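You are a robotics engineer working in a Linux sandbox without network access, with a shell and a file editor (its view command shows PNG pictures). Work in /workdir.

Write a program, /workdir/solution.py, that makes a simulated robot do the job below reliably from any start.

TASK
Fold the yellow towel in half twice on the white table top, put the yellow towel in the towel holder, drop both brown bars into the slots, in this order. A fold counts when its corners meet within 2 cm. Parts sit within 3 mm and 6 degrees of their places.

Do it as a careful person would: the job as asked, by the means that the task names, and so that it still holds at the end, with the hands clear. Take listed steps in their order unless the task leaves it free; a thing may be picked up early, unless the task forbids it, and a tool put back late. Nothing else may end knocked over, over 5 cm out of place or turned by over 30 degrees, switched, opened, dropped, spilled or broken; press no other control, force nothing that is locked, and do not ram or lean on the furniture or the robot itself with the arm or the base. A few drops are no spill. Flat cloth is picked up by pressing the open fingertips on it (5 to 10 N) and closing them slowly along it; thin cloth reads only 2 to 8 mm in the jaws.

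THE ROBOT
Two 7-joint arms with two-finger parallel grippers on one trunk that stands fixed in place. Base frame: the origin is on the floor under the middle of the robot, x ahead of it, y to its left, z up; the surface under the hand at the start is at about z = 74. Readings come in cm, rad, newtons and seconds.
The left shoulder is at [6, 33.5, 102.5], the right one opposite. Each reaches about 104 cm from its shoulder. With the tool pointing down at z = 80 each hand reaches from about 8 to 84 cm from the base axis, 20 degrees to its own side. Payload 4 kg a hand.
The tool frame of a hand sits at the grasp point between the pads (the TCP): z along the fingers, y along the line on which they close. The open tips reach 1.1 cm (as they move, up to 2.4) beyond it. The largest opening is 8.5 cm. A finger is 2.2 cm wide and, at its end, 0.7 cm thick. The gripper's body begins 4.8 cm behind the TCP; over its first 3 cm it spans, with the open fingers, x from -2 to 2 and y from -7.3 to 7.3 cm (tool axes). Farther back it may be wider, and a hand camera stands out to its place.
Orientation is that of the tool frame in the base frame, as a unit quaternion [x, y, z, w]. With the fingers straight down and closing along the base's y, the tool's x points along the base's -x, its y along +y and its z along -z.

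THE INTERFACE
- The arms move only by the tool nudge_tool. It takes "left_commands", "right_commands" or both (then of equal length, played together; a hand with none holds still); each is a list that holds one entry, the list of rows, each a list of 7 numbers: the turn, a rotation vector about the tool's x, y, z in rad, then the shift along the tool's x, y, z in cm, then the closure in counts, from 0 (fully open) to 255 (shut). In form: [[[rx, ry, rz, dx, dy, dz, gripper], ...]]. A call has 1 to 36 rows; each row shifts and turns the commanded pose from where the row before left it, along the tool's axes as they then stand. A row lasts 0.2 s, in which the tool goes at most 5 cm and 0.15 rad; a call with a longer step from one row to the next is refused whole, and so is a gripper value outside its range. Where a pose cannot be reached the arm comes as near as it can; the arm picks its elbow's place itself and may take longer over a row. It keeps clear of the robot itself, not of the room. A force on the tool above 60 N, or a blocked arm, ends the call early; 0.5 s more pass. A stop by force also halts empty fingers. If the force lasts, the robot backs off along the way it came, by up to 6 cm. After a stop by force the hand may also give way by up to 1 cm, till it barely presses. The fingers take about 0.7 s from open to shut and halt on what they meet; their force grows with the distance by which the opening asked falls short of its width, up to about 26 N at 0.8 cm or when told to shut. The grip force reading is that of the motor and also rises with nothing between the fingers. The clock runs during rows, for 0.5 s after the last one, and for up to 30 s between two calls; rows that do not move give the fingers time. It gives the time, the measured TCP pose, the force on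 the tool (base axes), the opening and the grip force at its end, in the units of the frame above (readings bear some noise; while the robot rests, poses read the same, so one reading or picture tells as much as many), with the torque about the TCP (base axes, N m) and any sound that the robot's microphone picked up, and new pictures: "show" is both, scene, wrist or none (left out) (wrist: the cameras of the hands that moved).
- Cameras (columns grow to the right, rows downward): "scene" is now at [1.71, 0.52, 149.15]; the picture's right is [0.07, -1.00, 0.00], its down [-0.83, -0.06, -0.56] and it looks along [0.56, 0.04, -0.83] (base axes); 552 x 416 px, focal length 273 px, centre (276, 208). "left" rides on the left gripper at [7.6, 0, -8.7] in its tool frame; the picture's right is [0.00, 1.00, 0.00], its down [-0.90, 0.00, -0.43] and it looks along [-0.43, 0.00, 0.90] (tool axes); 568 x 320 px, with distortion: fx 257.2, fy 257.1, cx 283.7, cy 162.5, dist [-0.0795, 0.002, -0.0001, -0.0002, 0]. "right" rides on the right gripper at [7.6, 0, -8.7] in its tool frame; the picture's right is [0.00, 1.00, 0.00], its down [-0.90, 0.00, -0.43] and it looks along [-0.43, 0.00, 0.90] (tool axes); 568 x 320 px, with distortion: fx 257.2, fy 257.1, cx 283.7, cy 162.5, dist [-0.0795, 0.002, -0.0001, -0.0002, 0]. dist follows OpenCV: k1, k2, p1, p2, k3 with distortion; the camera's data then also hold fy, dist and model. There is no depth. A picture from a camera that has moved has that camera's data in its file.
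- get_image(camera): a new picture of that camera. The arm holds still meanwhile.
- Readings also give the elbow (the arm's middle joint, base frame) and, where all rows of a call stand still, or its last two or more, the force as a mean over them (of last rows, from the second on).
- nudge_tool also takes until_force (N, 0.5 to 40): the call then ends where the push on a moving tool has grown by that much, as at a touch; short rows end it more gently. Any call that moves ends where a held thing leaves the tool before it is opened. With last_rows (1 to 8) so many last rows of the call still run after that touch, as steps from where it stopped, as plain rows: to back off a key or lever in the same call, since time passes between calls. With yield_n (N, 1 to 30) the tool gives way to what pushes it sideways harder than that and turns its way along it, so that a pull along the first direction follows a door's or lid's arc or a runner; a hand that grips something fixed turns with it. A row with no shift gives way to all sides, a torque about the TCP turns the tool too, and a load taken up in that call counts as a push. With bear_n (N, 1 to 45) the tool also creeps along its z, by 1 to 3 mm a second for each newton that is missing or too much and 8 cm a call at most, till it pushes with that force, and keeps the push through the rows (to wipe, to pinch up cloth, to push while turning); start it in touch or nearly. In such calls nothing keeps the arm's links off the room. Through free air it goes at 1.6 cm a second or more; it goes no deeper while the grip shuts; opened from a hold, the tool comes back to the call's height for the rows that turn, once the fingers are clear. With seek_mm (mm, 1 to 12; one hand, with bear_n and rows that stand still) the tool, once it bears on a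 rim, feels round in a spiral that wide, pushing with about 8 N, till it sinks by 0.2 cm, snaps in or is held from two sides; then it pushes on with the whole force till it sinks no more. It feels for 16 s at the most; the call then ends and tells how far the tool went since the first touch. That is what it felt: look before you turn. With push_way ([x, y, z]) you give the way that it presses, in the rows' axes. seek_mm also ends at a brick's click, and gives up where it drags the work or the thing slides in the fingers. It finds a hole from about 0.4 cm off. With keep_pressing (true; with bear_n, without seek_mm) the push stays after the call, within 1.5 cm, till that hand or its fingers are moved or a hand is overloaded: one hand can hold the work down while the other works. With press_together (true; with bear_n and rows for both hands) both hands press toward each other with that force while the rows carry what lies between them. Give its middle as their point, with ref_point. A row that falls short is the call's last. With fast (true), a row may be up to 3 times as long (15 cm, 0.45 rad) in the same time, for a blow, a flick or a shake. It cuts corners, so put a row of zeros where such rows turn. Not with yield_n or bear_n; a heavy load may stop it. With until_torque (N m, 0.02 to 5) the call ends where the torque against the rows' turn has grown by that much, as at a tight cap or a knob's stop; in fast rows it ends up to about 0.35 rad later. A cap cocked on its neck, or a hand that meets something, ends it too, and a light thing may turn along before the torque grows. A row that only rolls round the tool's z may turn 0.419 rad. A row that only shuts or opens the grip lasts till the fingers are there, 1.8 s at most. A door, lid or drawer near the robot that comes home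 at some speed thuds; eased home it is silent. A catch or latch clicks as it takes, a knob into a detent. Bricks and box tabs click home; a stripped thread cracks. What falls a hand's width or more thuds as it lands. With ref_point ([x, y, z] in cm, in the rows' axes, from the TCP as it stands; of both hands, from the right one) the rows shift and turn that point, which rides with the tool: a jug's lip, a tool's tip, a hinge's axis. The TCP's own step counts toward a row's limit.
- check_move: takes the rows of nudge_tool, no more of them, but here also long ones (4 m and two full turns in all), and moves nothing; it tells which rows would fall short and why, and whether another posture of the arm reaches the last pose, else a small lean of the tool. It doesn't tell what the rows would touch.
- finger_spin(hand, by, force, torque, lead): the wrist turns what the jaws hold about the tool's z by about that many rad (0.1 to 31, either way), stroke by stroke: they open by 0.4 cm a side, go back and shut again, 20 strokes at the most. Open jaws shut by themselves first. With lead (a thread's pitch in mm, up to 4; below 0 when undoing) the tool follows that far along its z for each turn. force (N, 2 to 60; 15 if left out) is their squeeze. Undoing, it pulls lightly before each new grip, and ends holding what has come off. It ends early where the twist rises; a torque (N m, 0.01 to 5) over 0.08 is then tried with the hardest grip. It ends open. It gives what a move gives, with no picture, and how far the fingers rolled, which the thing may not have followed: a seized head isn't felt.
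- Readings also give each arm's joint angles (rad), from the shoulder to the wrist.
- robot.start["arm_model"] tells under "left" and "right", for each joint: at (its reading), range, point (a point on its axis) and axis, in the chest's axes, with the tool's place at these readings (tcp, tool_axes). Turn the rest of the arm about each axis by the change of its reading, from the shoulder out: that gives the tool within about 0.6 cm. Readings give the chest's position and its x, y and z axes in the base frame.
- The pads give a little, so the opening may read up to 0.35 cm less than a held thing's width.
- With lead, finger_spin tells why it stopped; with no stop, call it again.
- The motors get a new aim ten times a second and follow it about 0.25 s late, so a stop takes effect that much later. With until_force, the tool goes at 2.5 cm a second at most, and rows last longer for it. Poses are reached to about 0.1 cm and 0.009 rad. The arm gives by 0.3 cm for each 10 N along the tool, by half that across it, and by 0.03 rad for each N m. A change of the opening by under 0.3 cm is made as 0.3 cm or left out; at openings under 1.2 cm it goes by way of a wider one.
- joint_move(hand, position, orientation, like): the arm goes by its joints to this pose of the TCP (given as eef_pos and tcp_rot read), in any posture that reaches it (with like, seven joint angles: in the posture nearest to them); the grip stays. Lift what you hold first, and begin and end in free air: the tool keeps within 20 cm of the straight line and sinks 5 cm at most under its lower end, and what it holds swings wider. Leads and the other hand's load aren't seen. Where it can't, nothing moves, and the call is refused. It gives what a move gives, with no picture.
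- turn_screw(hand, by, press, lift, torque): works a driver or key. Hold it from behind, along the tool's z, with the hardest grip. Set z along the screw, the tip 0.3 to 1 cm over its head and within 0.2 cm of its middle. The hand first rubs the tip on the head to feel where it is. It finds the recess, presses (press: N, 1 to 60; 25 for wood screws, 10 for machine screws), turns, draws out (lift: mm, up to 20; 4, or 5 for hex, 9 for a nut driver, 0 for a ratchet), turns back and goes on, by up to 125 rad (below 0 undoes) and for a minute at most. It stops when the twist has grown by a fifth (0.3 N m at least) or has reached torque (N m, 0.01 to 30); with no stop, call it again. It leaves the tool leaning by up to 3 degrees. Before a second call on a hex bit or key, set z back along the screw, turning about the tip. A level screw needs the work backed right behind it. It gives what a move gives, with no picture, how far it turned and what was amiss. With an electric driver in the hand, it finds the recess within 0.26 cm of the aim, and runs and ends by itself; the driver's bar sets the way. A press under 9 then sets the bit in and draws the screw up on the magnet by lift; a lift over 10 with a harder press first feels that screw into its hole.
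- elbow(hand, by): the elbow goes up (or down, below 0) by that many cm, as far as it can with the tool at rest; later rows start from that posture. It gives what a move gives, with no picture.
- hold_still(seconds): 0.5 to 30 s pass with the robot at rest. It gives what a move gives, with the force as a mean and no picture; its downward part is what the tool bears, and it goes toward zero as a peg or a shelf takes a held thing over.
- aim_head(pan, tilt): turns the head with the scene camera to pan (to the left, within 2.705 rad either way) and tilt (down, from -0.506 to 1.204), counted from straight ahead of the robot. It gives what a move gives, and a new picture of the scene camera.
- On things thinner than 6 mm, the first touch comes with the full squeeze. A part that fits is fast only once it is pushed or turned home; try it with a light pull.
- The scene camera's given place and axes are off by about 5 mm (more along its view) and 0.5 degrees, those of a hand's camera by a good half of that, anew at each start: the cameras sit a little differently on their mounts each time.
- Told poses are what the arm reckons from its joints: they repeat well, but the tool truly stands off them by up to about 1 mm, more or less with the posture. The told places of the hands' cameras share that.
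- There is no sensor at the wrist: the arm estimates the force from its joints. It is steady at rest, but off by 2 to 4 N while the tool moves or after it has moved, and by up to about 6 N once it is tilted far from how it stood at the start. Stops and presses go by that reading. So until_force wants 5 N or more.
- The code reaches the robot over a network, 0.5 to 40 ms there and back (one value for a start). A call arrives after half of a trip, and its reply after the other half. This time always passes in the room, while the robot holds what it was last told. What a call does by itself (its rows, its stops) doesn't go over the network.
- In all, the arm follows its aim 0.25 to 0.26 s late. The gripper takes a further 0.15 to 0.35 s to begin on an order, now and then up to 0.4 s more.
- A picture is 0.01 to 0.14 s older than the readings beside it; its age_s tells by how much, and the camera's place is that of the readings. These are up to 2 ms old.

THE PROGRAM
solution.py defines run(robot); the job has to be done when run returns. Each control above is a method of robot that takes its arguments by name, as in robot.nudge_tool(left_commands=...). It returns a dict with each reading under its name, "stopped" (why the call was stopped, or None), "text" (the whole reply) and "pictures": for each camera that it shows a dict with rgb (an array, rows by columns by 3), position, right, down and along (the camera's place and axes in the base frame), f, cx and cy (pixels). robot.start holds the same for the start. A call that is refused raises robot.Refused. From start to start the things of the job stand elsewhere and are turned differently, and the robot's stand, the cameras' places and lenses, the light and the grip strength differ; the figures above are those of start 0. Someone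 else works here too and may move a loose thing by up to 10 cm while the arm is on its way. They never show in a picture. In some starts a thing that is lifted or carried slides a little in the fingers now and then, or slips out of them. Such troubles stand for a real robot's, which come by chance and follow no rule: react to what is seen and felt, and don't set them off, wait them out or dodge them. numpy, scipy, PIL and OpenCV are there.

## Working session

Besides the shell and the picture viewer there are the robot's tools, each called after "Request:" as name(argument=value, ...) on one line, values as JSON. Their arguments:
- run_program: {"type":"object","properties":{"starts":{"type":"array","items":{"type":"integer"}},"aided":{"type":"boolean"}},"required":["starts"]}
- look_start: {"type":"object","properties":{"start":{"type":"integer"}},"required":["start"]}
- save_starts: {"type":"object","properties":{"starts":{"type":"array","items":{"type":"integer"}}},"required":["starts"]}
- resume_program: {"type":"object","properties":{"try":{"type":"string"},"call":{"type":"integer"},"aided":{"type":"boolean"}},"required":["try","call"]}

Start 0 reads:
t: 0.0
left_eef_pos: [50.1, 21.01, 105.3]
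left_tcp_rot: [-0.001, 1.0, -0.001, 0.0]
left_force: [0.0, 0.0, 0.0]
left_torque: [0.0, 0.0, 0.0]
left_finger_gap: 8.51
left_grasp_force: 0.0
left_joint angles: [-0.063, 0.405, -0.499, 1.377, 0.192, 1.407, 2.707]
left_elbow: [22.19, 34.7, 141.29]
right_eef_pos: [50.51, -20.26, 99.83]
right_tcp_rot: [0.001, 1.0, 0.0, 0.001]
right_force: [0.0, 0.0, 0.0]
right_torque: [0.0, 0.0, 0.0]
right_finger_gap: 8.51
right_grasp_force: 0.1
right_joint angles: [-0.258, 0.55, -0.874, 1.48, 0.428, 1.309, 2.487]
right_elbow: [26.69, -39.29, 138.6]
chest position: [-0.02, -0.01, 102.49]
chest axes: [[1.0, 0.0004, 0.0], [-0.0004, 1.0, 0.0], [0.0, 0.0, 1.0]]
head pan, tilt: [0.07, 0.974]
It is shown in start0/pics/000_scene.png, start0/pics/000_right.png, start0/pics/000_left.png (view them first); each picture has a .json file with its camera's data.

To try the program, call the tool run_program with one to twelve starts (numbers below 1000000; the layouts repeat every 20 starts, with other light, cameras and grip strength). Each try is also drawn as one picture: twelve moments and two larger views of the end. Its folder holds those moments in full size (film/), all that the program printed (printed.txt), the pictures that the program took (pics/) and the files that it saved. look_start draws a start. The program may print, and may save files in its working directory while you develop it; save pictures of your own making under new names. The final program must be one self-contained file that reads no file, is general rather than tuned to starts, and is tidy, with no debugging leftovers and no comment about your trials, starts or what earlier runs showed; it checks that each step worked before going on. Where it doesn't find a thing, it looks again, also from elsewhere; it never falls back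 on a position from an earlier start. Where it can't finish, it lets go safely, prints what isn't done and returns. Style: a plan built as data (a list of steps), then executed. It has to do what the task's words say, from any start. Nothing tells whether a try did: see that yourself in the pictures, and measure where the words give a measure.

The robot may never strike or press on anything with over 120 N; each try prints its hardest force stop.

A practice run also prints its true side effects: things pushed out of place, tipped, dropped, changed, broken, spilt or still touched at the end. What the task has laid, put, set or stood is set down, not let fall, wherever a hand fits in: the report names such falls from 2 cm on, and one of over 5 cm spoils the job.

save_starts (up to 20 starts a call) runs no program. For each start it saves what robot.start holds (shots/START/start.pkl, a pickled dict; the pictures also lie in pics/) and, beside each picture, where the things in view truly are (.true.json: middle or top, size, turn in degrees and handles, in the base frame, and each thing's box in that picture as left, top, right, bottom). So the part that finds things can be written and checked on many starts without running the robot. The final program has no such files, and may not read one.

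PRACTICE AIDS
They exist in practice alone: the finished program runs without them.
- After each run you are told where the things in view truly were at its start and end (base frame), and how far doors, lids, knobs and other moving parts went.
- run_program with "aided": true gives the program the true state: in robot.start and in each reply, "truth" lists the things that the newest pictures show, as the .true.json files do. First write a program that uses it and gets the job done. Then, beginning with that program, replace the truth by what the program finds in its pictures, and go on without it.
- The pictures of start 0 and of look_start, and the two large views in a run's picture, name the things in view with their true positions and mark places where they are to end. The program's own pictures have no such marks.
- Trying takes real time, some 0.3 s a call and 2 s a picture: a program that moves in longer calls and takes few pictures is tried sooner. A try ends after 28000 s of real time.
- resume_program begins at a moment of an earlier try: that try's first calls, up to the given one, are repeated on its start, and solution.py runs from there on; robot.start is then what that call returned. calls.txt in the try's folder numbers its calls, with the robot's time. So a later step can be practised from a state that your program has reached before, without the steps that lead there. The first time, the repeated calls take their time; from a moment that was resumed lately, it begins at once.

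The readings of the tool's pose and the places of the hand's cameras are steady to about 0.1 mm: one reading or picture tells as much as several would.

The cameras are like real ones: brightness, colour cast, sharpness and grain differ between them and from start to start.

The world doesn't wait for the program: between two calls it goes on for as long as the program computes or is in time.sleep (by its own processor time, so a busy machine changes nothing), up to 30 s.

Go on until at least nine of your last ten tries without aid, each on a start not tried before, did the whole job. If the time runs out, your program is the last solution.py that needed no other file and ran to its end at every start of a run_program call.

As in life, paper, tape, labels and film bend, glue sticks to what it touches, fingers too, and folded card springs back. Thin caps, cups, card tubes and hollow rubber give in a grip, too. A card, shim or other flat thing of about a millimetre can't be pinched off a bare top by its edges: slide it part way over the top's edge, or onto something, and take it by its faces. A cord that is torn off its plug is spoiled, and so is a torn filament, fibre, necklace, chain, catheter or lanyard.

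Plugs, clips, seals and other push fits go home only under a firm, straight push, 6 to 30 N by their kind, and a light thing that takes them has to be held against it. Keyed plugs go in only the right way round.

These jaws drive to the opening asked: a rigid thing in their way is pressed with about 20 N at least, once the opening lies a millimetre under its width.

```bash
cd /workdir; ls -laR . | head -50; cat start0/pics/*.json; nproc; free -g; python3 -c "import numpy, scipy, cv2, PIL; print(numpy.__version__, scipy.__version__, cv2.__version__, PIL.__version__)"; pip list 2>/dev/null
```

```text
.:
total 16
drwxr-xr-x  4 agent agent 4096 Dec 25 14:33 .
drwxr-xr-x 22 root  root  4096 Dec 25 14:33 ..
drwxr-xr-x  2 agent agent 4096 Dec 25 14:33 pics
drwxr-xr-x  3 agent agent 4096 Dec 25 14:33 start0

./pics:
total 8
drwxr-xr-x 2 agent agent 4096 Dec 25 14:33 .
drwxr-xr-x 4 agent agent 4096 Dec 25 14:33 ..

./start0:
total 12
drwxr-xr-x 3 agent agent 4096 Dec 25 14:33 .
drwxr-xr-x 4 agent agent 4096 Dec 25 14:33 ..
drwxr-xr-x 2 agent agent 4096 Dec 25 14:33 pics

./start0/pics:
total 848
drwxr-xr-x 2 agent agent   4096 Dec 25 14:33 .
drwxr-xr-x 3 agent agent   4096 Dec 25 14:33 ..
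-rw-r--r-- 1 agent agent    272 Jan  1  1970 000_left.json
-rw-r--r-- 1 agent agent 222352 Jan  1  1970 000_left.png
-rw-r--r-- 1 agent agent    274 Jan  1  1970 000_right.json
-rw-r--r-- 1 agent agent 279671 Jan  1  1970 000_right.png
-rw-r--r-- 1 agent agent    193 Jan  1  1970 000_scene.json
-rw-r--r-- 1 agent agent 336571 Jan  1  1970 000_scene.png
{"position": [42.41, 21.01, 114.03], "right": [-0.0027, 1.0, 0.0004], "down": [0.9031, 0.0023, 0.4296], "along": [0.4296, 0.0015, -0.9031], "f": 257.2, "cx": 283.7, "cy": 162.5, "fy": 257.1, "dist": [-0.0795, 0.002, -0.0001, -0.0002, 0], "model": "radial", "age_s": 0.123}{"position": [42.91, -20.14, 108.49], "right": [-0.0003, 1.0, 0.0013], "down": [0.9021, -0.0002, 0.4316], "along": [0.4316, 0.0014, -0.9021], "f": 257.2, "cx": 283.7, "cy": 162.5, "fy": 257.1, "dist": [-0.0795, 0.002, -0.0001, -0.0002, 0], "model": "radial", "age_s": 0.134}{"position": [1.71, 0.52, 149.15], "right": [0.071, -0.9975, 0.0], "down": [-0.8251, -0.0587, -0.5619], "along": [0.5604, 0.0399, -0.8272], "f": 272.7, "cx": 276.0, "cy": 208.0, "age_s": 0.112}2
               total        used        free      shared  buff/cache   available
Mem:               3           0           3           0           0           3
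Swap:              0           0           0
2.3.5 1.16.1 4.12.0 12.3.0
```

View /workdir/start0/pics/000_scene.png

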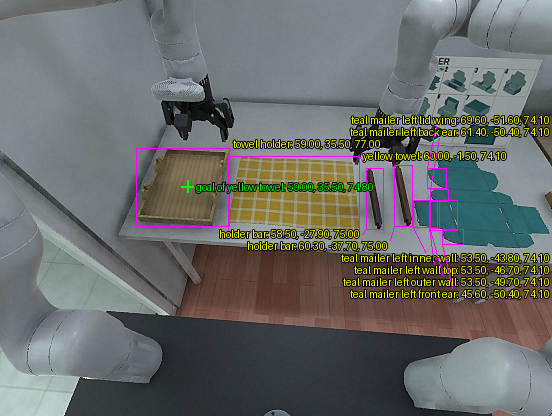

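View /workdir/start0/pics/000_left.png

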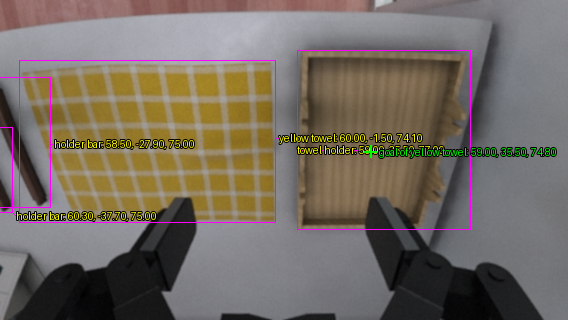

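View /workdir/start0/pics/000_right.png

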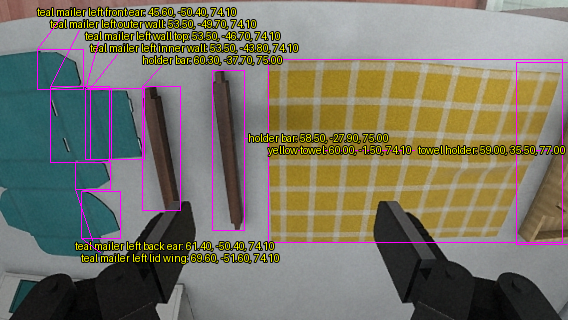

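Request:
save_starts(starts=[0,1,2,3,4,5,6,7,8,9,10,11,12,13,14,15,16,17,18,19])

```text
shots/0: start.pkl, pics/000_scene.true.json, pics/000_right.true.json, pics/000_left.true.json
shots/1: start.pkl, pics/000_scene.true.json, pics/000_right.true.json, pics/000_left.true.json
shots/2: start.pkl, pics/000_scene.true.json, pics/000_right.true.json, pics/000_left.true.json
shots/3: start.pkl, pics/000_scene.true.json, pics/000_right.true.json, pics/000_left.true.json
shots/4: start.pkl, pics/000_scene.true.json, pics/000_right.true.json, pics/000_left.true.json
shots/5: start.pkl, pics/000_scene.true.json, pics/000_right.true.json, pics/000_left.true.json
shots/6: start.pkl, pics/000_scene.true.json, pics/000_right.true.json, pics/000_left.true.json
shots/7: start.pkl, pics/000_scene.true.json, pics/000_right.true.json, pics/000_left.true.json
shots/8: start.pkl, pics/000_scene.true.json, pics/000_right.true.json, pics/000_left.true.json
shots/9: start.pkl, pics/000_scene.true.json, pics/000_right.true.json, pics/000_left.true.json
shots/10: start.pkl, pics/000_scene.true.json, pics/000_right.true.json, pics/000_left.true.json
shots/11: start.pkl, pics/000_scene.true.json, pics/000_right.true.json, pics/000_left.true.json
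shots/12: start.pkl, pics/000_scene.true.json, pics/000_right.true.json, pics/000_left.true.json
shots/13: start.pkl, pics/000_scene.true.json, pics/000_right.true.json, pics/000_left.true.json
shots/14: start.pkl, pics/000_scene.true.json, pics/000_right.true.json, pics/000_left.true.json
shots/15: start.pkl, pics/000_scene.true.json, pics/000_right.true.json, pics/000_left.true.json
shots/16: start.pkl, pics/000_scene.true.json, pics/000_right.true.json, pics/000_left.true.json
shots/17: start.pkl, pics/000_scene.true.json, pics/000_right.true.json, pics/000_left.true.json
shots/18: start.pkl, pics/000_scene.true.json, pics/000_right.true.json, pics/000_left.true.json
shots/19: start.pkl, pics/000_scene.true.json, pics/000_right.true.json, pics/000_left.true.json
```

```bash
cd /workdir; ls shots/0/pics; cat shots/0/pics/000_scene.true.json; echo; python3 -c "
import pickle
d=pickle.load(open('shots/0/start.pkl','rb'))
for k,v in d.items():
    if k=='pictures':
        for c,p in v.items(): print(c,{a:(b.shape if a=='rgb' else b) for a,b in p.items()})
    else: print(k,':',v)
"
```

```text
000_left.json
000_left.png
000_left.true.json
000_right.json
000_right.png
000_right.true.json
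000_scene.json
000_scene.png
000_scene.true.json
{"time_s": 0.0, "things": [{"name": "yellow towel", "centre": [60.0, -1.5, 74.1], "corners": [[45.4, 19.3, 74.1], [45.4, -22.1, 74.1], [74.7, -22.4, 74.1], [74.6, 19.3, 74.1]], "top_z": 75.0, "own_corners": [[74.6, 19.3, 74.1], [45.4, 19.3, 74.1], [45.4, -22.1, 74.1], [74.7, -22.4, 74.1]], "lies_open": 0.99, "box": [228, 156, 359, 231]}, {"name": "white table top", "top": [73.5, -21.5, 74.0], "size": [146.0, 68.0], "yaw": 90.0}, {"name": "towel holder", "top": [59.0, 35.5, 74.8], "size": [21.2, 28.2], "yaw": 90.0}, {"name": "holder bar", "centre": [58.5, -27.9, 75.0], "size": [24.2, 1.8, 2.0], "yaw": -179.0, "tilt": 0, "foot_top_z": [74.0, 76.0], "box": [366, 168, 383, 229]}, {"name": "holder bar", "centre": [60.3, -37.7, 75.0], "size": [24.2, 1.8, 2.0], "yaw": 179.0, "tilt": 0, "foot_top_z": [74.0, 76.0], "box": [394, 165, 412, 226]}, {"name": "towel holder", "centre": [59.0, 35.5, 77.0], "size": [23.6, 30.6, 6.0], "yaw": -90.0, "tilt": 0, "foot_top_z": [74.0, 80.0], "box": [136, 148, 229, 226]}, {"name": "teal mailer left inner wall", "centre": [53.5, -43.8, 74.1], "handles": [[53.5, -42.0, 74.1]], "moves": "turns", "axis": [1.0, 0.0, 0.0], "pivot": [53.5, -46.4, 74.1], "now": 0.0, "shut_open": [90.0, 0.0], "box": [413, 200, 437, 227]}, {"name": "teal mailer left wall top", "centre": [53.5, -46.7, 74.1], "moves": "turns", "axis": [1.0, 0.0, 0.0], "pivot": [53.5, -47.1, 74.1], "now": 0.0, "shut_open": [90.0, 0.0], "box": [429, 201, 439, 228]}, {"name": "teal mailer left outer wall", "centre": [53.5, -49.7, 74.1], "moves": "turns", "axis": [1.0, 0.0, 0.0], "pivot": [53.5, -52.4, 74.1], "now": -0.0, "shut_open": [90.0, 0.0], "box": [430, 200, 457, 230]}, {"name": "teal mailer left front ear", "centre": [45.6, -50.4, 74.1],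 "handles": [[46.0, -48.5, 74.1]], "moves": "turns", "axis": [1.0, 0.0, 0.0], "pivot": [45.4, -52.7, 74.1], "now": -0.0, "shut_open": [90.0, 0.0], "box": [442, 229, 463, 244]}, {"name": "teal mailer left back ear", "centre": [61.4, -50.4, 74.1], "handles": [[61.0, -48.5, 74.1]], "moves": "turns", "axis": [1.0, 0.0, 0.0], "pivot": [61.6, -52.7, 74.1], "now": 0.0, "shut_open": [90.0, 0.0], "box": [430, 189, 448, 201]}, {"name": "teal mailer left lid wing", "centre": [69.6, -51.6, 74.1], "handles": [[70.7, -49.9, 74.1]], "moves": "turns", "axis": [1.0, 0.0, 0.0], "pivot": [69.3, -53.5, 74.1], "now": 0.0, "shut_open": [90.0, 0.0], "box": [427, 168, 446, 188]}]}
stopped : None
text : t: 0.0
left_eef_pos: [50.1, 21.01, 105.3]
left_tcp_rot: [-0.001, 1.0, -0.001, 0.0]
left_force: [0.0, 0.0, 0.0]
left_torque: [0.0, 0.0, 0.0]
left_finger_gap: 8.51
left_grasp_force: 0.0
left_joint angles: [-0.063, 0.405, -0.499, 1.377, 0.192, 1.407, 2.707]
left_elbow: [22.19, 34.7, 141.29]
right_eef_pos: [50.51, -20.26, 99.83]
right_tcp_rot: [0.001, 1.0, 0.0, 0.001]
right_force: [0.0, 0.0, 0.0]
right_torque: [0.0, 0.0, 0.0]
right_finger_gap: 8.51
right_grasp_force: 0.1
right_joint angles: [-0.258, 0.55, -0.874, 1.48, 0.428, 1.309, 2.487]
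right_elbow: [26.69, -39.29, 138.6]
chest position: [-0.02, -0.01, 102.49]
chest axes: [[1.0, 0.0004, 0.0], [-0.0004, 1.0, 0.0], [0.0, 0.0, 1.0]]
head pan, tilt: [0.07, 0.974]
t : 0.0
left_eef_pos : [50.1, 21.01, 105.3]
left_tcp_rot : [-0.001, 1.0, -0.001, 0.0]
left_force : [0.0, 0.0, 0.0]
left_torque : [0.0, 0.0, 0.0]
left_finger_gap : 8.51
left_grasp_force : 0.0
left_joint angles : [-0.063, 0.405, -0.499, 1.377, 0.192, 1.407, 2.707]
left_elbow : [22.19, 34.7, 141.29]
right_eef_pos : [50.51, -20.26, 99.83]
right_tcp_rot : [0.001, 1.0, 0.0, 0.001]
right_force : [0.0, 0.0, 0.0]
right_torque : [0.0, 0.0, 0.0]
right_finger_gap : 8.51
right_grasp_force : 0.1
right_joint angles : [-0.258, 0.55, -0.874, 1.48, 0.428, 1.309, 2.487]
right_elbow : [26.69, -39.29, 138.6]
chest position : [-0.02, -0.01, 102.49]
chest axes : [[1.0, 0.0004, 0.0], [-0.0004, 1.0, 0.0], [0.0, 0.0, 1.0]]
head pan, tilt : [0.07, 0.974]
scene {'position': array([  1.71,   0.52, 149.15]), 'right': array([ 0.071 , -0.9975,  0.    ]), 'down': array([-0.8251, -0.0587, -0.5619]), 'along': array([ 0.5604,  0.0399, -0.8272]), 'f': 272.7, 'cx': 276.0, 'cy': 208.0, 'age_s': 0.112, 'rgb': (416, 552, 3)}
right {'position': array([ 42.91, -20.14, 108.49]), 'right': array([-3.0e-04,  1.0e+00,  1.3e-03]), 'down': array([ 9.021e-01, -2.000e-04,  4.316e-01]), 'along': array([ 0.4316,  0.0014, -0.9021]), 'f': 257.2, 'cx': 283.7, 'cy': 162.5, 'fy': 257.1, 'dist': array([-0.0795,  0.002 , -0.0001, -0.0002,  0.    ]), 'model': 'radial', 'age_s': 0.134, 'rgb': (320, 568, 3)}
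left {'position': array([ 42.41,  21.01, 114.03]), 'right': array([-2.7e-03,  1.0e+00,  4.0e-04]), 'down': array([0.9031, 0.0023, 0.4296]), 'along': array([ 0.4296,  0.0015, -0.9031]), 'f': 257.2, 'cx': 283.7, 'cy': 162.5, 'fy': 257.1, 'dist': array([-0.0795,  0.002 , -0.0001, -0.0002,  0.    ]), 'model': 'radial', 'age_s': 0.123, 'rgb': (320, 568, 3)}
arm_model : {'left': {'at': [-0.06318, 0.40527, -0.49951, 1.37776, 0.19164, 1.40639, 2.70735], 'range': [[-3.05433, 3.05433], [-2.19911, 2.19911], [-3.05433, 3.05433], [0.03491, 2.53073], [-3.05433, 3.05433], [-2.04204, 2.04204], [-3.05433, 3.05433]], 'point': [[6.0, 33.0, -12.84], [5.97, 33.54, 0.0], [14.2, 34.7, 19.33], [22.24, 34.64, 38.79], [40.65, 25.43, 35.5], [50.13, 21.03, 33.77], [50.12, 20.99, 17.03]], 'axis': [[0.0, 0.0, -1.0], [-0.0631, 0.998, 0.0], [0.3935, 0.0249, 0.919], [0.3839, 0.9039, -0.1888], [0.8953, -0.4144, -0.1634], [0.4199, 0.9076, -0.0009], [-0.0002, -0.0009, -1.0]], 'slides': [False, False, False, False, False, False, False], 'tcp': [50.12, 20.98, 2.82], 'tool_axes': [[-1.0, -0.001, 0.0002], [-0.001, 1.0, -0.0009], [-0.0002, -0.0009, -1.0]]}, 'right': {'at': [-0.25901, 0.54926, -0.87441, 1.48074, 0.42848, 1.30952, 2.48727], 'range': [[-3.05433, 3.05433], [-2.19911, 2.19911], [-3.05433, 3.05433], [0.03491, 2.53073], [-3.05433, 3.05433], [-2.04204, 2.04204], [-3.05433, 3.05433]], 'point': [[6.0, -33.0, -12.84], [5.86, -33.52, 0.0], [16.32, -36.95, 17.94], [26.64, -39.26, 36.14], [42.34, -26.52, 31.04], [50.46, -20.29, 28.32], [50.48, -20.28, 11.58]], 'axis': [[0.0, 0.0, 1.0], [0.2562, 0.9666, 0.0], [-0.5047, 0.1337, -0.8529], [-0.4682, 0.7877, 0.4005], [-0.7678, -0.587, 0.2569], [-0.6076, 0.7943, -0.0011], [-0.0019, -0.0001, 1.0]], 'slides': [False, False, False, False, False, False, False], 'tcp':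 [50.51, -20.28, -2.63], 'tool_axes': [[-1.0, 0.0014, -0.0019], [0.0014, 1.0, 0.0001], [0.0019, 0.0001, -1.0]]}}
```

```bash
cd /workdir; mkdir -p v; python3 -c "
import pickle,numpy as np,cv2
for g in range(2):
  ims=[]
  for s in range(g*10,g*10+10):
    d=pickle.load(open(f'shots/{s}/start.pkl','rb'))
    im=d['pictures']['scene']['rgb'].copy()
    cv2.putText(im,str(s),(5,25),0,0.8,(255,0,0),2)
    ims.append(im[:330])
  ims+= [ims[0]*0]*2
  M=np.vstack([np.hstack(ims[i*3:i*3+3]) for i in range(4)])
  cv2.imwrite(f'v/scenes{g}.png',M[:,:,::-1])
"
```

```text
(no output)
```

View /workdir/v/scenes0.png

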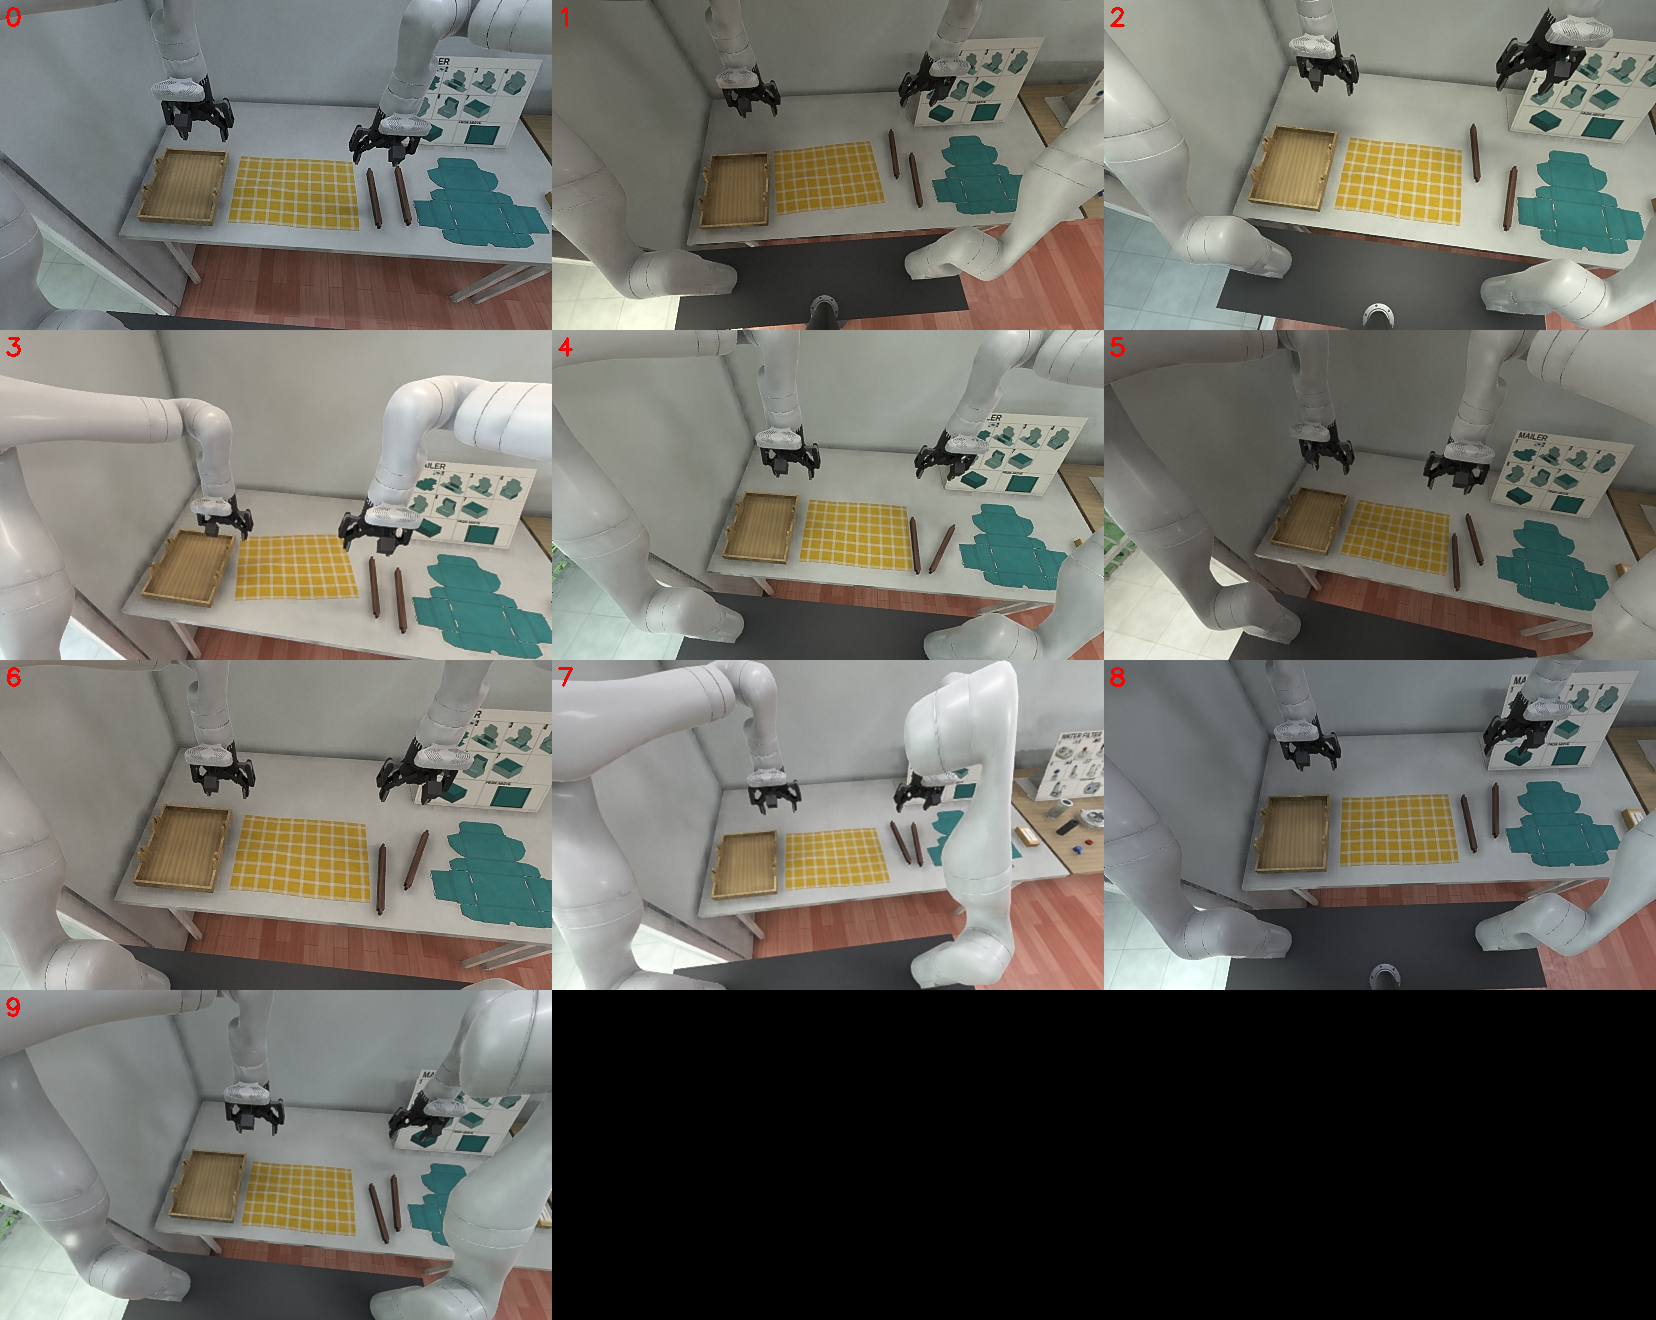

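View /workdir/v/scenes1.png

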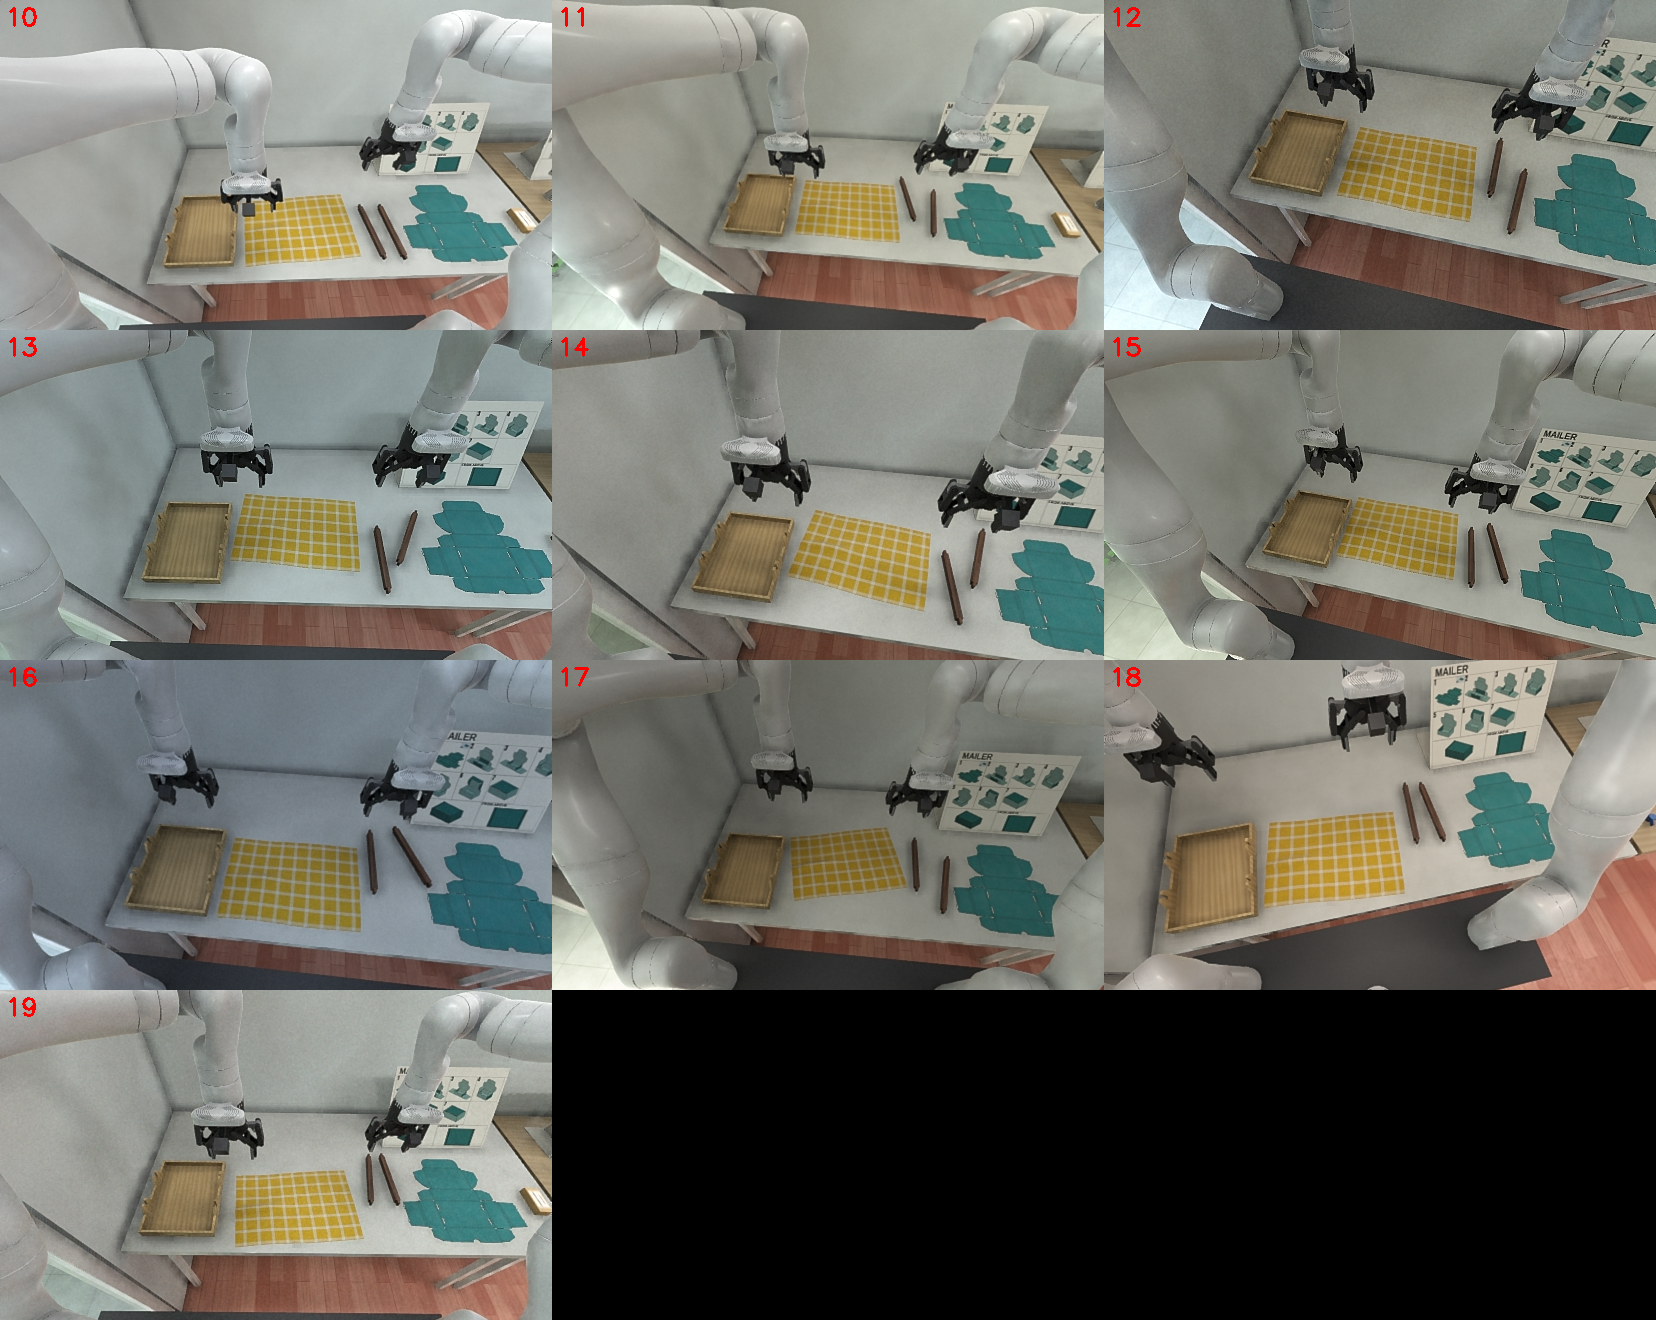

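```bash
cd /workdir; python3 -c "
import json,pickle,numpy as np
for s in range(20):
  T=json.load(open(f'shots/{s}/pics/000_scene.true.json'))['things']
  d=pickle.load(open(f'shots/{s}/start.pkl','rb'))
  print('---',s,d['left_eef_pos'],d['right_eef_pos'],d['head pan, tilt'],d['chest position'])
  oth=set()
  for t in T:
    n=t['name']
    if n=='yellow towel':
      c=np.array(t['own_corners']); e=np.roll(c,-1,0)-c
      print('  towel',t['centre'],np.round(np.linalg.norm(e,axis=1),1),round(np.degrees(np.arctan2(e[0,1],e[0,0])),1),t['lies_open'])
    elif n in('holder bar','towel holder','white table top'): print('  ',n,t.get('centre',t.get('top')),t['size'],t['yaw'])
    else: oth.add(n[:14])
  print('  ',oth)
"
```

```text
--- 0 [50.1, 21.01, 105.3] [50.51, -20.26, 99.83] [0.07, 0.974] [-0.02, -0.01, 102.49]
  towel [60.0, -1.5, 74.1] [29.2 41.4 29.3 41.7] 180.0 0.99
   white table top [73.5, -21.5, 74.0] [146.0, 68.0] 90.0
   towel holder [59.0, 35.5, 74.8] [21.2, 28.2] 90.0
   holder bar [58.5, -27.9, 75.0] [24.2, 1.8, 2.0] -179.0
   holder bar [60.3, -37.7, 75.0] [24.2, 1.8, 2.0] 179.0
   towel holder [59.0, 35.5, 77.0] [23.6, 30.6, 6.0] -90.0
   {'teal mailer le'}
--- 1 [51.89, 16.1, 99.17] [53.09, -33.4, 99.06] [-0.065, 1.201] [0.01, -0.0, 102.47]
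  towel [43.3, -4.2, 74.1] [29.3 41.4 29.2 41.7] -176.3 1.0
   white table top [53.5, -26.5, 74.0] [146.0, 68.0] 90.0
   towel holder [39.0, 30.5, 74.8] [21.2, 28.2] 90.0
   holder bar [51.8, -33.0, 75.0] [24.2, 1.8, 2.0] 176.0
   holder bar [38.9, -39.4, 75.0] [24.2, 1.8, 2.0] 176.0
   towel holder [39.0, 30.5, 77.0] [23.6, 30.6, 6.0] -90.0
   {'teal mailer tu', 'teal mailer li', 'teal mailer ba', 'teal mailer le', 'leaflet'}
--- 2 [50.37, 20.34, 99.64] [48.3, -25.0, 107.68] [0.134, 1.201] [-0.03, -0.01, 102.48]
  towel [40.0, -1.5, 74.1] [29.2 41.4 29.3 41.7] 180.0 0.99
   white table top [53.5, -21.5, 74.0] [146.0, 68.0] 90.0
   towel holder [39.0, 35.5, 74.8] [21.2, 28.2] 90.0
   holder bar [54.0, -26.9, 75.0] [24.2, 1.8, 2.0] -176.0
   holder bar [37.5, -38.5, 75.0] [24.2, 1.8, 2.0] 171.0
   towel holder [39.0, 35.5, 77.0] [23.6, 30.6, 6.0] -90.0
   {'teal mailer le'}
--- 3 [49.37, 22.71, 98.49] [44.04, -13.25, 105.31] [0.171, 0.82] [-0.01, 0.02, 102.47]
  towel [60.8, 4.1, 74.1] [29.3 41.4 29.2 41.7] -169.4 1.0
   white table top [68.5, -16.5, 74.0] [146.0, 68.0] 90.0
   towel holder [54.0, 40.5, 74.8] [21.2, 28.2] 90.0
   holder bar [55.6, -23.9, 75.0] [24.2, 1.8, 2.0] 179.0
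   holder bar [51.8, -32.0, 75.0] [24.2, 1.8, 2.0] 176.0
   towel holder [54.0, 40.5, 77.0] [23.6, 30.6, 6.0] -90.0
   {'teal mailer le'}
--- 4 [43.8, 14.17, 104.9] [51.38, -26.91, 100.54] [0.096, 1.065] [0.01, 0.0, 102.5]
  towel [45.0, -6.5, 74.1] [29.3 41.4 29.3 41.7] 180.0 0.99
   white table top [58.5, -26.5, 74.0] [146.0, 68.0] 90.0
   towel holder [44.0, 30.5, 74.8] [21.2, 28.2] 90.0
   holder bar [41.3, -28.9, 75.0] [24.2, 1.8, 2.0] 180.0
   holder bar [40.6, -39.3, 75.0] [24.2, 1.8, 2.0] 151.0
   towel holder [44.0, 30.5, 77.0] [23.6, 30.6, 6.0] -90.0
   {'teal mailer le'}
--- 5 [47.8, 25.81, 105.95] [45.17, -8.29, 108.21] [0.213, 1.021] [0.0, 0.01, 102.48]
  towel [50.0, 3.5, 74.1] [29.3 41.4 29.3 41.7] 180.0 0.99
   white table top [63.5, -16.5, 74.0] [146.0, 68.0] 90.0
   towel holder [49.0, 40.5, 74.8] [21.2, 28.2] 90.0
   holder bar [42.3, -20.3, 75.0] [24.2, 1.8, 2.0] -175.0
   holder bar [54.1, -27.4, 75.0] [24.2, 1.8, 2.0] -167.0
   towel holder [49.0, 40.5, 77.0] [23.6, 30.6, 6.0] -90.0
   set()
--- 6 [50.87, 19.2, 98.21] [49.44, -22.68, 102.13] [0.103, 1.037] [-0.01, 0.0, 102.48]
  towel [50.0, -1.5, 74.1] [29.2 41.4 29.3 41.7] 180.0 0.99
   white table top [63.5, -21.5, 74.0] [146.0, 68.0] 90.0
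   towel holder [49.0, 35.5, 74.8] [21.2, 28.2] 90.0
   holder bar [43.8, -25.8, 75.0] [24.2, 1.8, 2.0] 174.0
   holder bar [51.7, -37.3, 75.0] [24.2, 1.8, 2.0] 157.0
   towel holder [49.0, 35.5, 77.0] [23.6, 30.6, 6.0] -90.0
   {'teal mailer le'}
--- 7 [53.77, 8.0, 102.2] [52.81, -35.94, 99.21] [-0.124, 1.002] [0.02, -0.02, 102.46]
  towel [53.7, -10.5, 74.1] [29.2 41.4 29.3 41.7] 178.4 1.0
   white table top [68.5, -31.5, 74.0] [146.0, 68.0] 90.0
   towel holder [54.0, 25.5, 74.8] [21.2, 28.2] 90.0
   holder bar [57.7, -40.4, 75.0] [24.2, 1.8, 2.0] -177.0
   holder bar [55.8, -47.4, 75.0] [24.2, 1.8, 2.0] -11.0
   towel holder [54.0, 25.5, 77.0] [23.6, 30.6, 6.0] -90.0
   {'teal mailer fr', 'teal mailer li', 'teal mailer ba', 'teal mailer', 'teal mailer le'}
--- 8 [51.55, 17.26, 98.47] [52.21, -34.74, 100.86] [-0.023, 1.201] [-0.0, 0.01, 102.48]
  towel [45.0, -6.5, 74.1] [29.2 41.4 29.3 41.7] 180.0 0.99
   white table top [58.5, -26.5, 74.0] [146.0, 68.0] 90.0
   towel holder [44.0, 30.5, 74.8] [21.2, 28.2] 90.0
   holder bar [45.9, -32.8, 75.0] [24.2, 1.8, 2.0] 1.0
   holder bar [51.3, -44.0, 75.0] [24.2, 1.8, 2.0] 168.0
   towel holder [44.0, 30.5, 77.0] [23.6, 30.6, 6.0] -90.0
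   {'teal mailer tu', 'teal mailer li', 'teal mailer ba', 'teal mailer', 'teal mailer le'}
--- 9 [44.88, 9.93, 105.34] [54.12, -35.49, 98.25] [0.106, 1.079] [-0.0, 0.02, 102.46]
  towel [43.0, -4.9, 74.1] [29.3 41.4 29.3 41.7] -179.6 0.99
   white table top [58.5, -26.5, 74.0] [146.0, 68.0] 90.0
   towel holder [44.0, 30.5, 74.8] [21.2, 28.2] 90.0
   holder bar [38.5, -34.3, 75.0] [24.2, 1.8, 2.0] -172.0
   holder bar [43.5, -41.4, 75.0] [24.2, 1.8, 2.0] -4.0
   towel holder [44.0, 30.5, 77.0] [23.6, 30.6, 6.0] -90.0
   {'teal mailer tu', 'teal mailer li', 'teal mailer ba', 'teal mailer', 'teal mailer le'}
--- 10 [37.3, 4.44, 102.87] [50.27, -32.18, 104.19] [-0.031, 0.932] [0.0, -0.0, 102.48]
  towel [49.3, -10.2, 74.1] [29.3 41.4 29.3 41.7] -176.3 1.0
   white table top [63.5, -31.5, 74.0] [146.0, 68.0] 90.0
   towel holder [49.0, 25.5, 74.8] [21.2, 28.2] 90.0
   holder bar [46.4, -37.8, 75.0] [24.2, 1.8, 2.0] -172.0
   holder bar [46.1, -45.5, 75.0] [24.2, 1.8, 2.0] -175.0
   towel holder [49.0, 25.5, 77.0] [23.6, 30.6, 6.0] -90.0
   {'teal mailer le'}
--- 11 [43.79, 14.06, 105.47] [48.35, -24.8, 105.09] [0.093, 0.965] [0.01, -0.01, 102.48]
  towel [55.0, -1.5, 74.1] [29.2 41.4 29.3 41.7] 180.0 0.99
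   white table top [68.5, -21.5, 74.0] [146.0, 68.0] 90.0
   towel holder [54.0, 35.5, 74.8] [21.2, 28.2] 90.0
   holder bar [62.4, -27.2, 75.0] [24.2, 1.8, 2.0] -172.0
   holder bar [55.7, -37.3, 75.0] [24.2, 1.8, 2.0] -10.0
   towel holder [54.0, 35.5, 77.0] [23.6, 30.6, 6.0] -90.0
   {'teal mailer le'}
--- 12 [49.92, 21.41, 102.24] [50.81, -19.26, 102.05] [0.218, 1.103] [-0.0, 0.02, 102.49]
  towel [55.0, 3.5, 74.1] [29.3 41.4 29.3 41.7] 180.0 0.99
   white table top [68.5, -16.5, 74.0] [146.0, 68.0] 90.0
   towel holder [54.0, 40.5, 74.8] [21.2, 28.2] 90.0
   holder bar [62.2, -23.7, 75.0] [24.2, 1.8, 2.0] 174.0
   holder bar [50.9, -30.8, 75.0] [24.2, 1.8, 2.0] 169.0
   towel holder [54.0, 40.5, 77.0] [23.6, 30.6, 6.0] -90.0
   {'teal mailer le'}
--- 13 [44.89, 9.96, 106.47] [47.11, -27.03, 104.97] [0.017, 0.99] [0.01, 0.01, 102.47]
  towel [55.1, -5.0, 74.1] [29.3 41.4 29.3 41.7] 175.9 1.0
   white table top [63.5, -26.5, 74.0] [146.0, 68.0] 90.0
   towel holder [49.0, 30.5, 74.8] [21.2, 28.2] 90.0
   holder bar [43.9, -32.1, 75.0] [24.2, 1.8, 2.0] 178.0
   holder bar [52.3, -42.3, 75.0] [24.2, 1.8, 2.0] 153.0
   towel holder [49.0, 30.5, 77.0] [23.6, 30.6, 6.0] -90.0
   {'teal mailer le'}
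--- 14 [41.85, 19.0, 108.92] [41.42, -19.99, 108.09] [0.168, 0.909] [0.01, 0.02, 102.48]
  towel [55.0, -1.2, 74.1] [29.3 41.4 29.3 41.6] 172.8 1.0
   white table top [63.5, -21.5, 74.0] [146.0, 68.0] 90.0
   towel holder [49.0, 35.5, 74.8] [21.2, 28.2] 90.0
   holder bar [47.3, -28.1, 75.0] [24.2, 1.8, 2.0] -175.0
   holder bar [59.0, -37.7, 75.0] [24.2, 1.8, 2.0] 164.0
   towel holder [49.0, 35.5, 77.0] [23.6, 30.6, 6.0] -90.0
   {'teal mailer le'}
--- 15 [48.2, 25.12, 103.85] [44.68, -10.8, 104.49] [0.237, 0.984] [-0.0, -0.0, 102.48]
  towel [53.8, 6.5, 74.1] [29.2 41.4 29.3 41.7] 180.0 1.0
   white table top [63.5, -16.5, 74.0] [146.0, 68.0] 90.0
   towel holder [49.0, 40.5, 74.8] [21.2, 28.2] 90.0
   holder bar [49.8, -19.5, 75.0] [24.2, 1.8, 2.0] -179.0
   holder bar [53.5, -28.3, 75.0] [24.2, 1.8, 2.0] 12.0
   towel holder [49.0, 40.5, 77.0] [23.6, 30.6, 6.0] -90.0
   {'teal mailer le'}
--- 16 [47.58, 26.26, 101.02] [50.0, -21.16, 99.72] [0.105, 1.019] [0.0, -0.01, 102.47]
  towel [43.5, 0.1, 74.1] [29.3 41.3 29.3 41.7] 180.0 0.99
   white table top [58.5, -21.5, 74.0] [146.0, 68.0] 90.0
   towel holder [44.0, 35.5, 74.8] [21.2, 28.2] 90.0
   holder bar [53.2, -25.1, 75.0] [24.2, 1.8, 2.0] 180.0
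   holder bar [56.6, -37.9, 75.0] [24.2, 1.8, 2.0] 20.0
   towel holder [44.0, 35.5, 77.0] [23.6, 30.6, 6.0] -90.0
   {'teal mailer le'}
--- 17 [51.64, 16.84, 104.09] [51.26, -17.87, 101.64] [0.099, 1.016] [0.0, -0.01, 102.47]
  towel [51.5, -1.2, 74.1] [29.1 41.3 29.3 41.6] -167.1 1.0
   white table top [58.5, -21.5, 74.0] [146.0, 68.0] 90.0
   towel holder [44.0, 35.5, 74.8] [21.2, 28.2] 90.0
   holder bar [52.3, -28.3, 75.0] [24.2, 1.8, 2.0] 177.0
   holder bar [44.3, -38.2, 75.0] [24.2, 1.8, 2.0] 167.0
   towel holder [44.0, 35.5, 77.0] [23.6, 30.6, 6.0] -90.0
   {'teal mailer le'}
--- 18 [50.44, 31.39, 101.41] [45.08, -9.08, 108.67] [-0.218, 1.161] [0.01, -0.01, 102.49]
  towel [38.2, 4.9, 74.1] [29.3 41.3 29.3 41.7] 174.1 1.0
   white table top [53.5, -16.5, 74.0] [146.0, 68.0] 90.0
   towel holder [39.0, 40.5, 74.8] [21.2, 28.2] 90.0
   holder bar [48.7, -23.0, 75.0] [24.2, 1.8, 2.0] 176.0
   holder bar [47.7, -30.1, 75.0] [24.2, 1.8, 2.0] -177.0
   towel holder [39.0, 40.5, 77.0] [23.6, 30.6, 6.0] -90.0
   set()
--- 19 [44.97, 9.52, 105.47] [54.18, -31.59, 99.37] [0.005, 0.967] [0.0, 0.0, 102.49]
  towel [51.5, -7.7, 74.1] [29.3 41.3 29.3 41.7] -175.1 1.0
   white table top [68.5, -26.5, 74.0] [146.0, 68.0] 90.0
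   towel holder [54.0, 30.5, 74.8] [21.2, 28.2] 90.0
   holder bar [63.5, -36.1, 75.0] [24.2, 1.8, 2.0] 171.0
   holder bar [63.6, -43.4, 75.0] [24.2, 1.8, 2.0] -178.0
   towel holder [54.0, 30.5, 77.0] [23.6, 30.6, 6.0] -90.0
   {'teal mailer fr', 'teal mailer li', 'teal mailer ba', 'teal mailer', 'teal mailer le'}
```

```bash
cd /workdir; cat > lib0.py <<'EOF'
import numpy as np, cv2, pickle
from scipy.spatial.transform import Rotation as Rot, Slerp
DOWN = np.array([[-1.,0,0],[0,1,0],[0,0,-1]])
def Rz(a): return Rot.from_rotvec([0,0,a]).as_matrix()
def Rv(v): return Rot.from_rotvec(v).as_matrix()
class Bot:
    def __init__(s, robot):
        s.r=robot; s.last=robot.start
        s.grip={'left':0,'right':0}
    def pose(s,h):
        return np.array(s.last[h+'_eef_pos'],float), Rot.from_quat(s.last[h+'_tcp_rot']).as_matrix()
    def rows(s,h,wps):
        p,R=s.pose(h); out=[]
        for (q,Q,g) in wps:
            out.append(list(Rot.from_matrix(R.T@Q).as_rotvec())+list(R.T@(q-p))+[g])
            p,R=q,Q
        return [[float(x) for x in r] for r in out]
    def line(s,h,q,Q,n,g):
        p,R=s.pose(h); rv=Rot.from_matrix(R.T@Q).as_rotvec()
        return [(p+(q-p)*t, R@Rv(rv*t), g) for t in np.linspace(0,1,n+1)[1:]]
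    def move(s,step=4.0,**kw):
        T={h:kw.pop(h) for h in('left','right') if h in kw}
        n=1
        for h,(q,Q,g) in T.items():
            p,R=s.pose(h)
            n=max(n,int(np.ceil(np.linalg.norm(np.array(q)-p)/step)),int(np.ceil(Rot.from_matrix(R.T@Q).magnitude()/0.14)))
        return s.path({h:s.line(h,np.array(q,float),Q,n,g) for h,(q,Q,g) in T.items()},**kw)
    def path(s,W,**kw):
        n=len(next(iter(W.values())))
        for i in range(0,n,36):
            a={h+'_commands':[s.rows(h,w[i:i+36])] for h,w in W.items()}
            s.last=s.r.nudge_tool(**a,**kw)
            if s.last['stopped']: print('stopped',s.last['stopped']); break
        return s.last
EOF
cat lib0.py > solution.py; cat >> solution.py <<'EOF'
def run(robot):
    b=Bot(robot)
    P=[]
    def snap(c):
        r=robot.get_image(camera=c); P.append(r['pictures'][c]); 
    r=b.move(left=([59,35.5,95],DOWN,0),right=([60,-33,88],DOWN,0),show='both')
    print(r['text']); print(r.keys()); print(r['truth'])
    b.move(left=([54,44,86],DOWN,0),right=([48,-28,80],DOWN,0),show='wrist')
    b.move(left=([59,36,86],Rz(np.pi/2)@DOWN,0),right=([50,-28,82],Rz(np.pi/2)@DOWN,0),show='wrist')
    b.move(left=([54,38,85],Rv([0.5,0,0])@Rz(np.pi/2)@DOWN,0),right=([48,-26,80],Rv([0.5,0,0])@Rz(np.pi/2)@DOWN,0),show='wrist')
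    print(b.last['text'])
    b.move(left=([59,40,100],Rz(np.pi/2)@DOWN,0),right=([50,-28,100],DOWN,0),show='both')
    print(b.last['text'])
EOF
```

```text
(no output)
```

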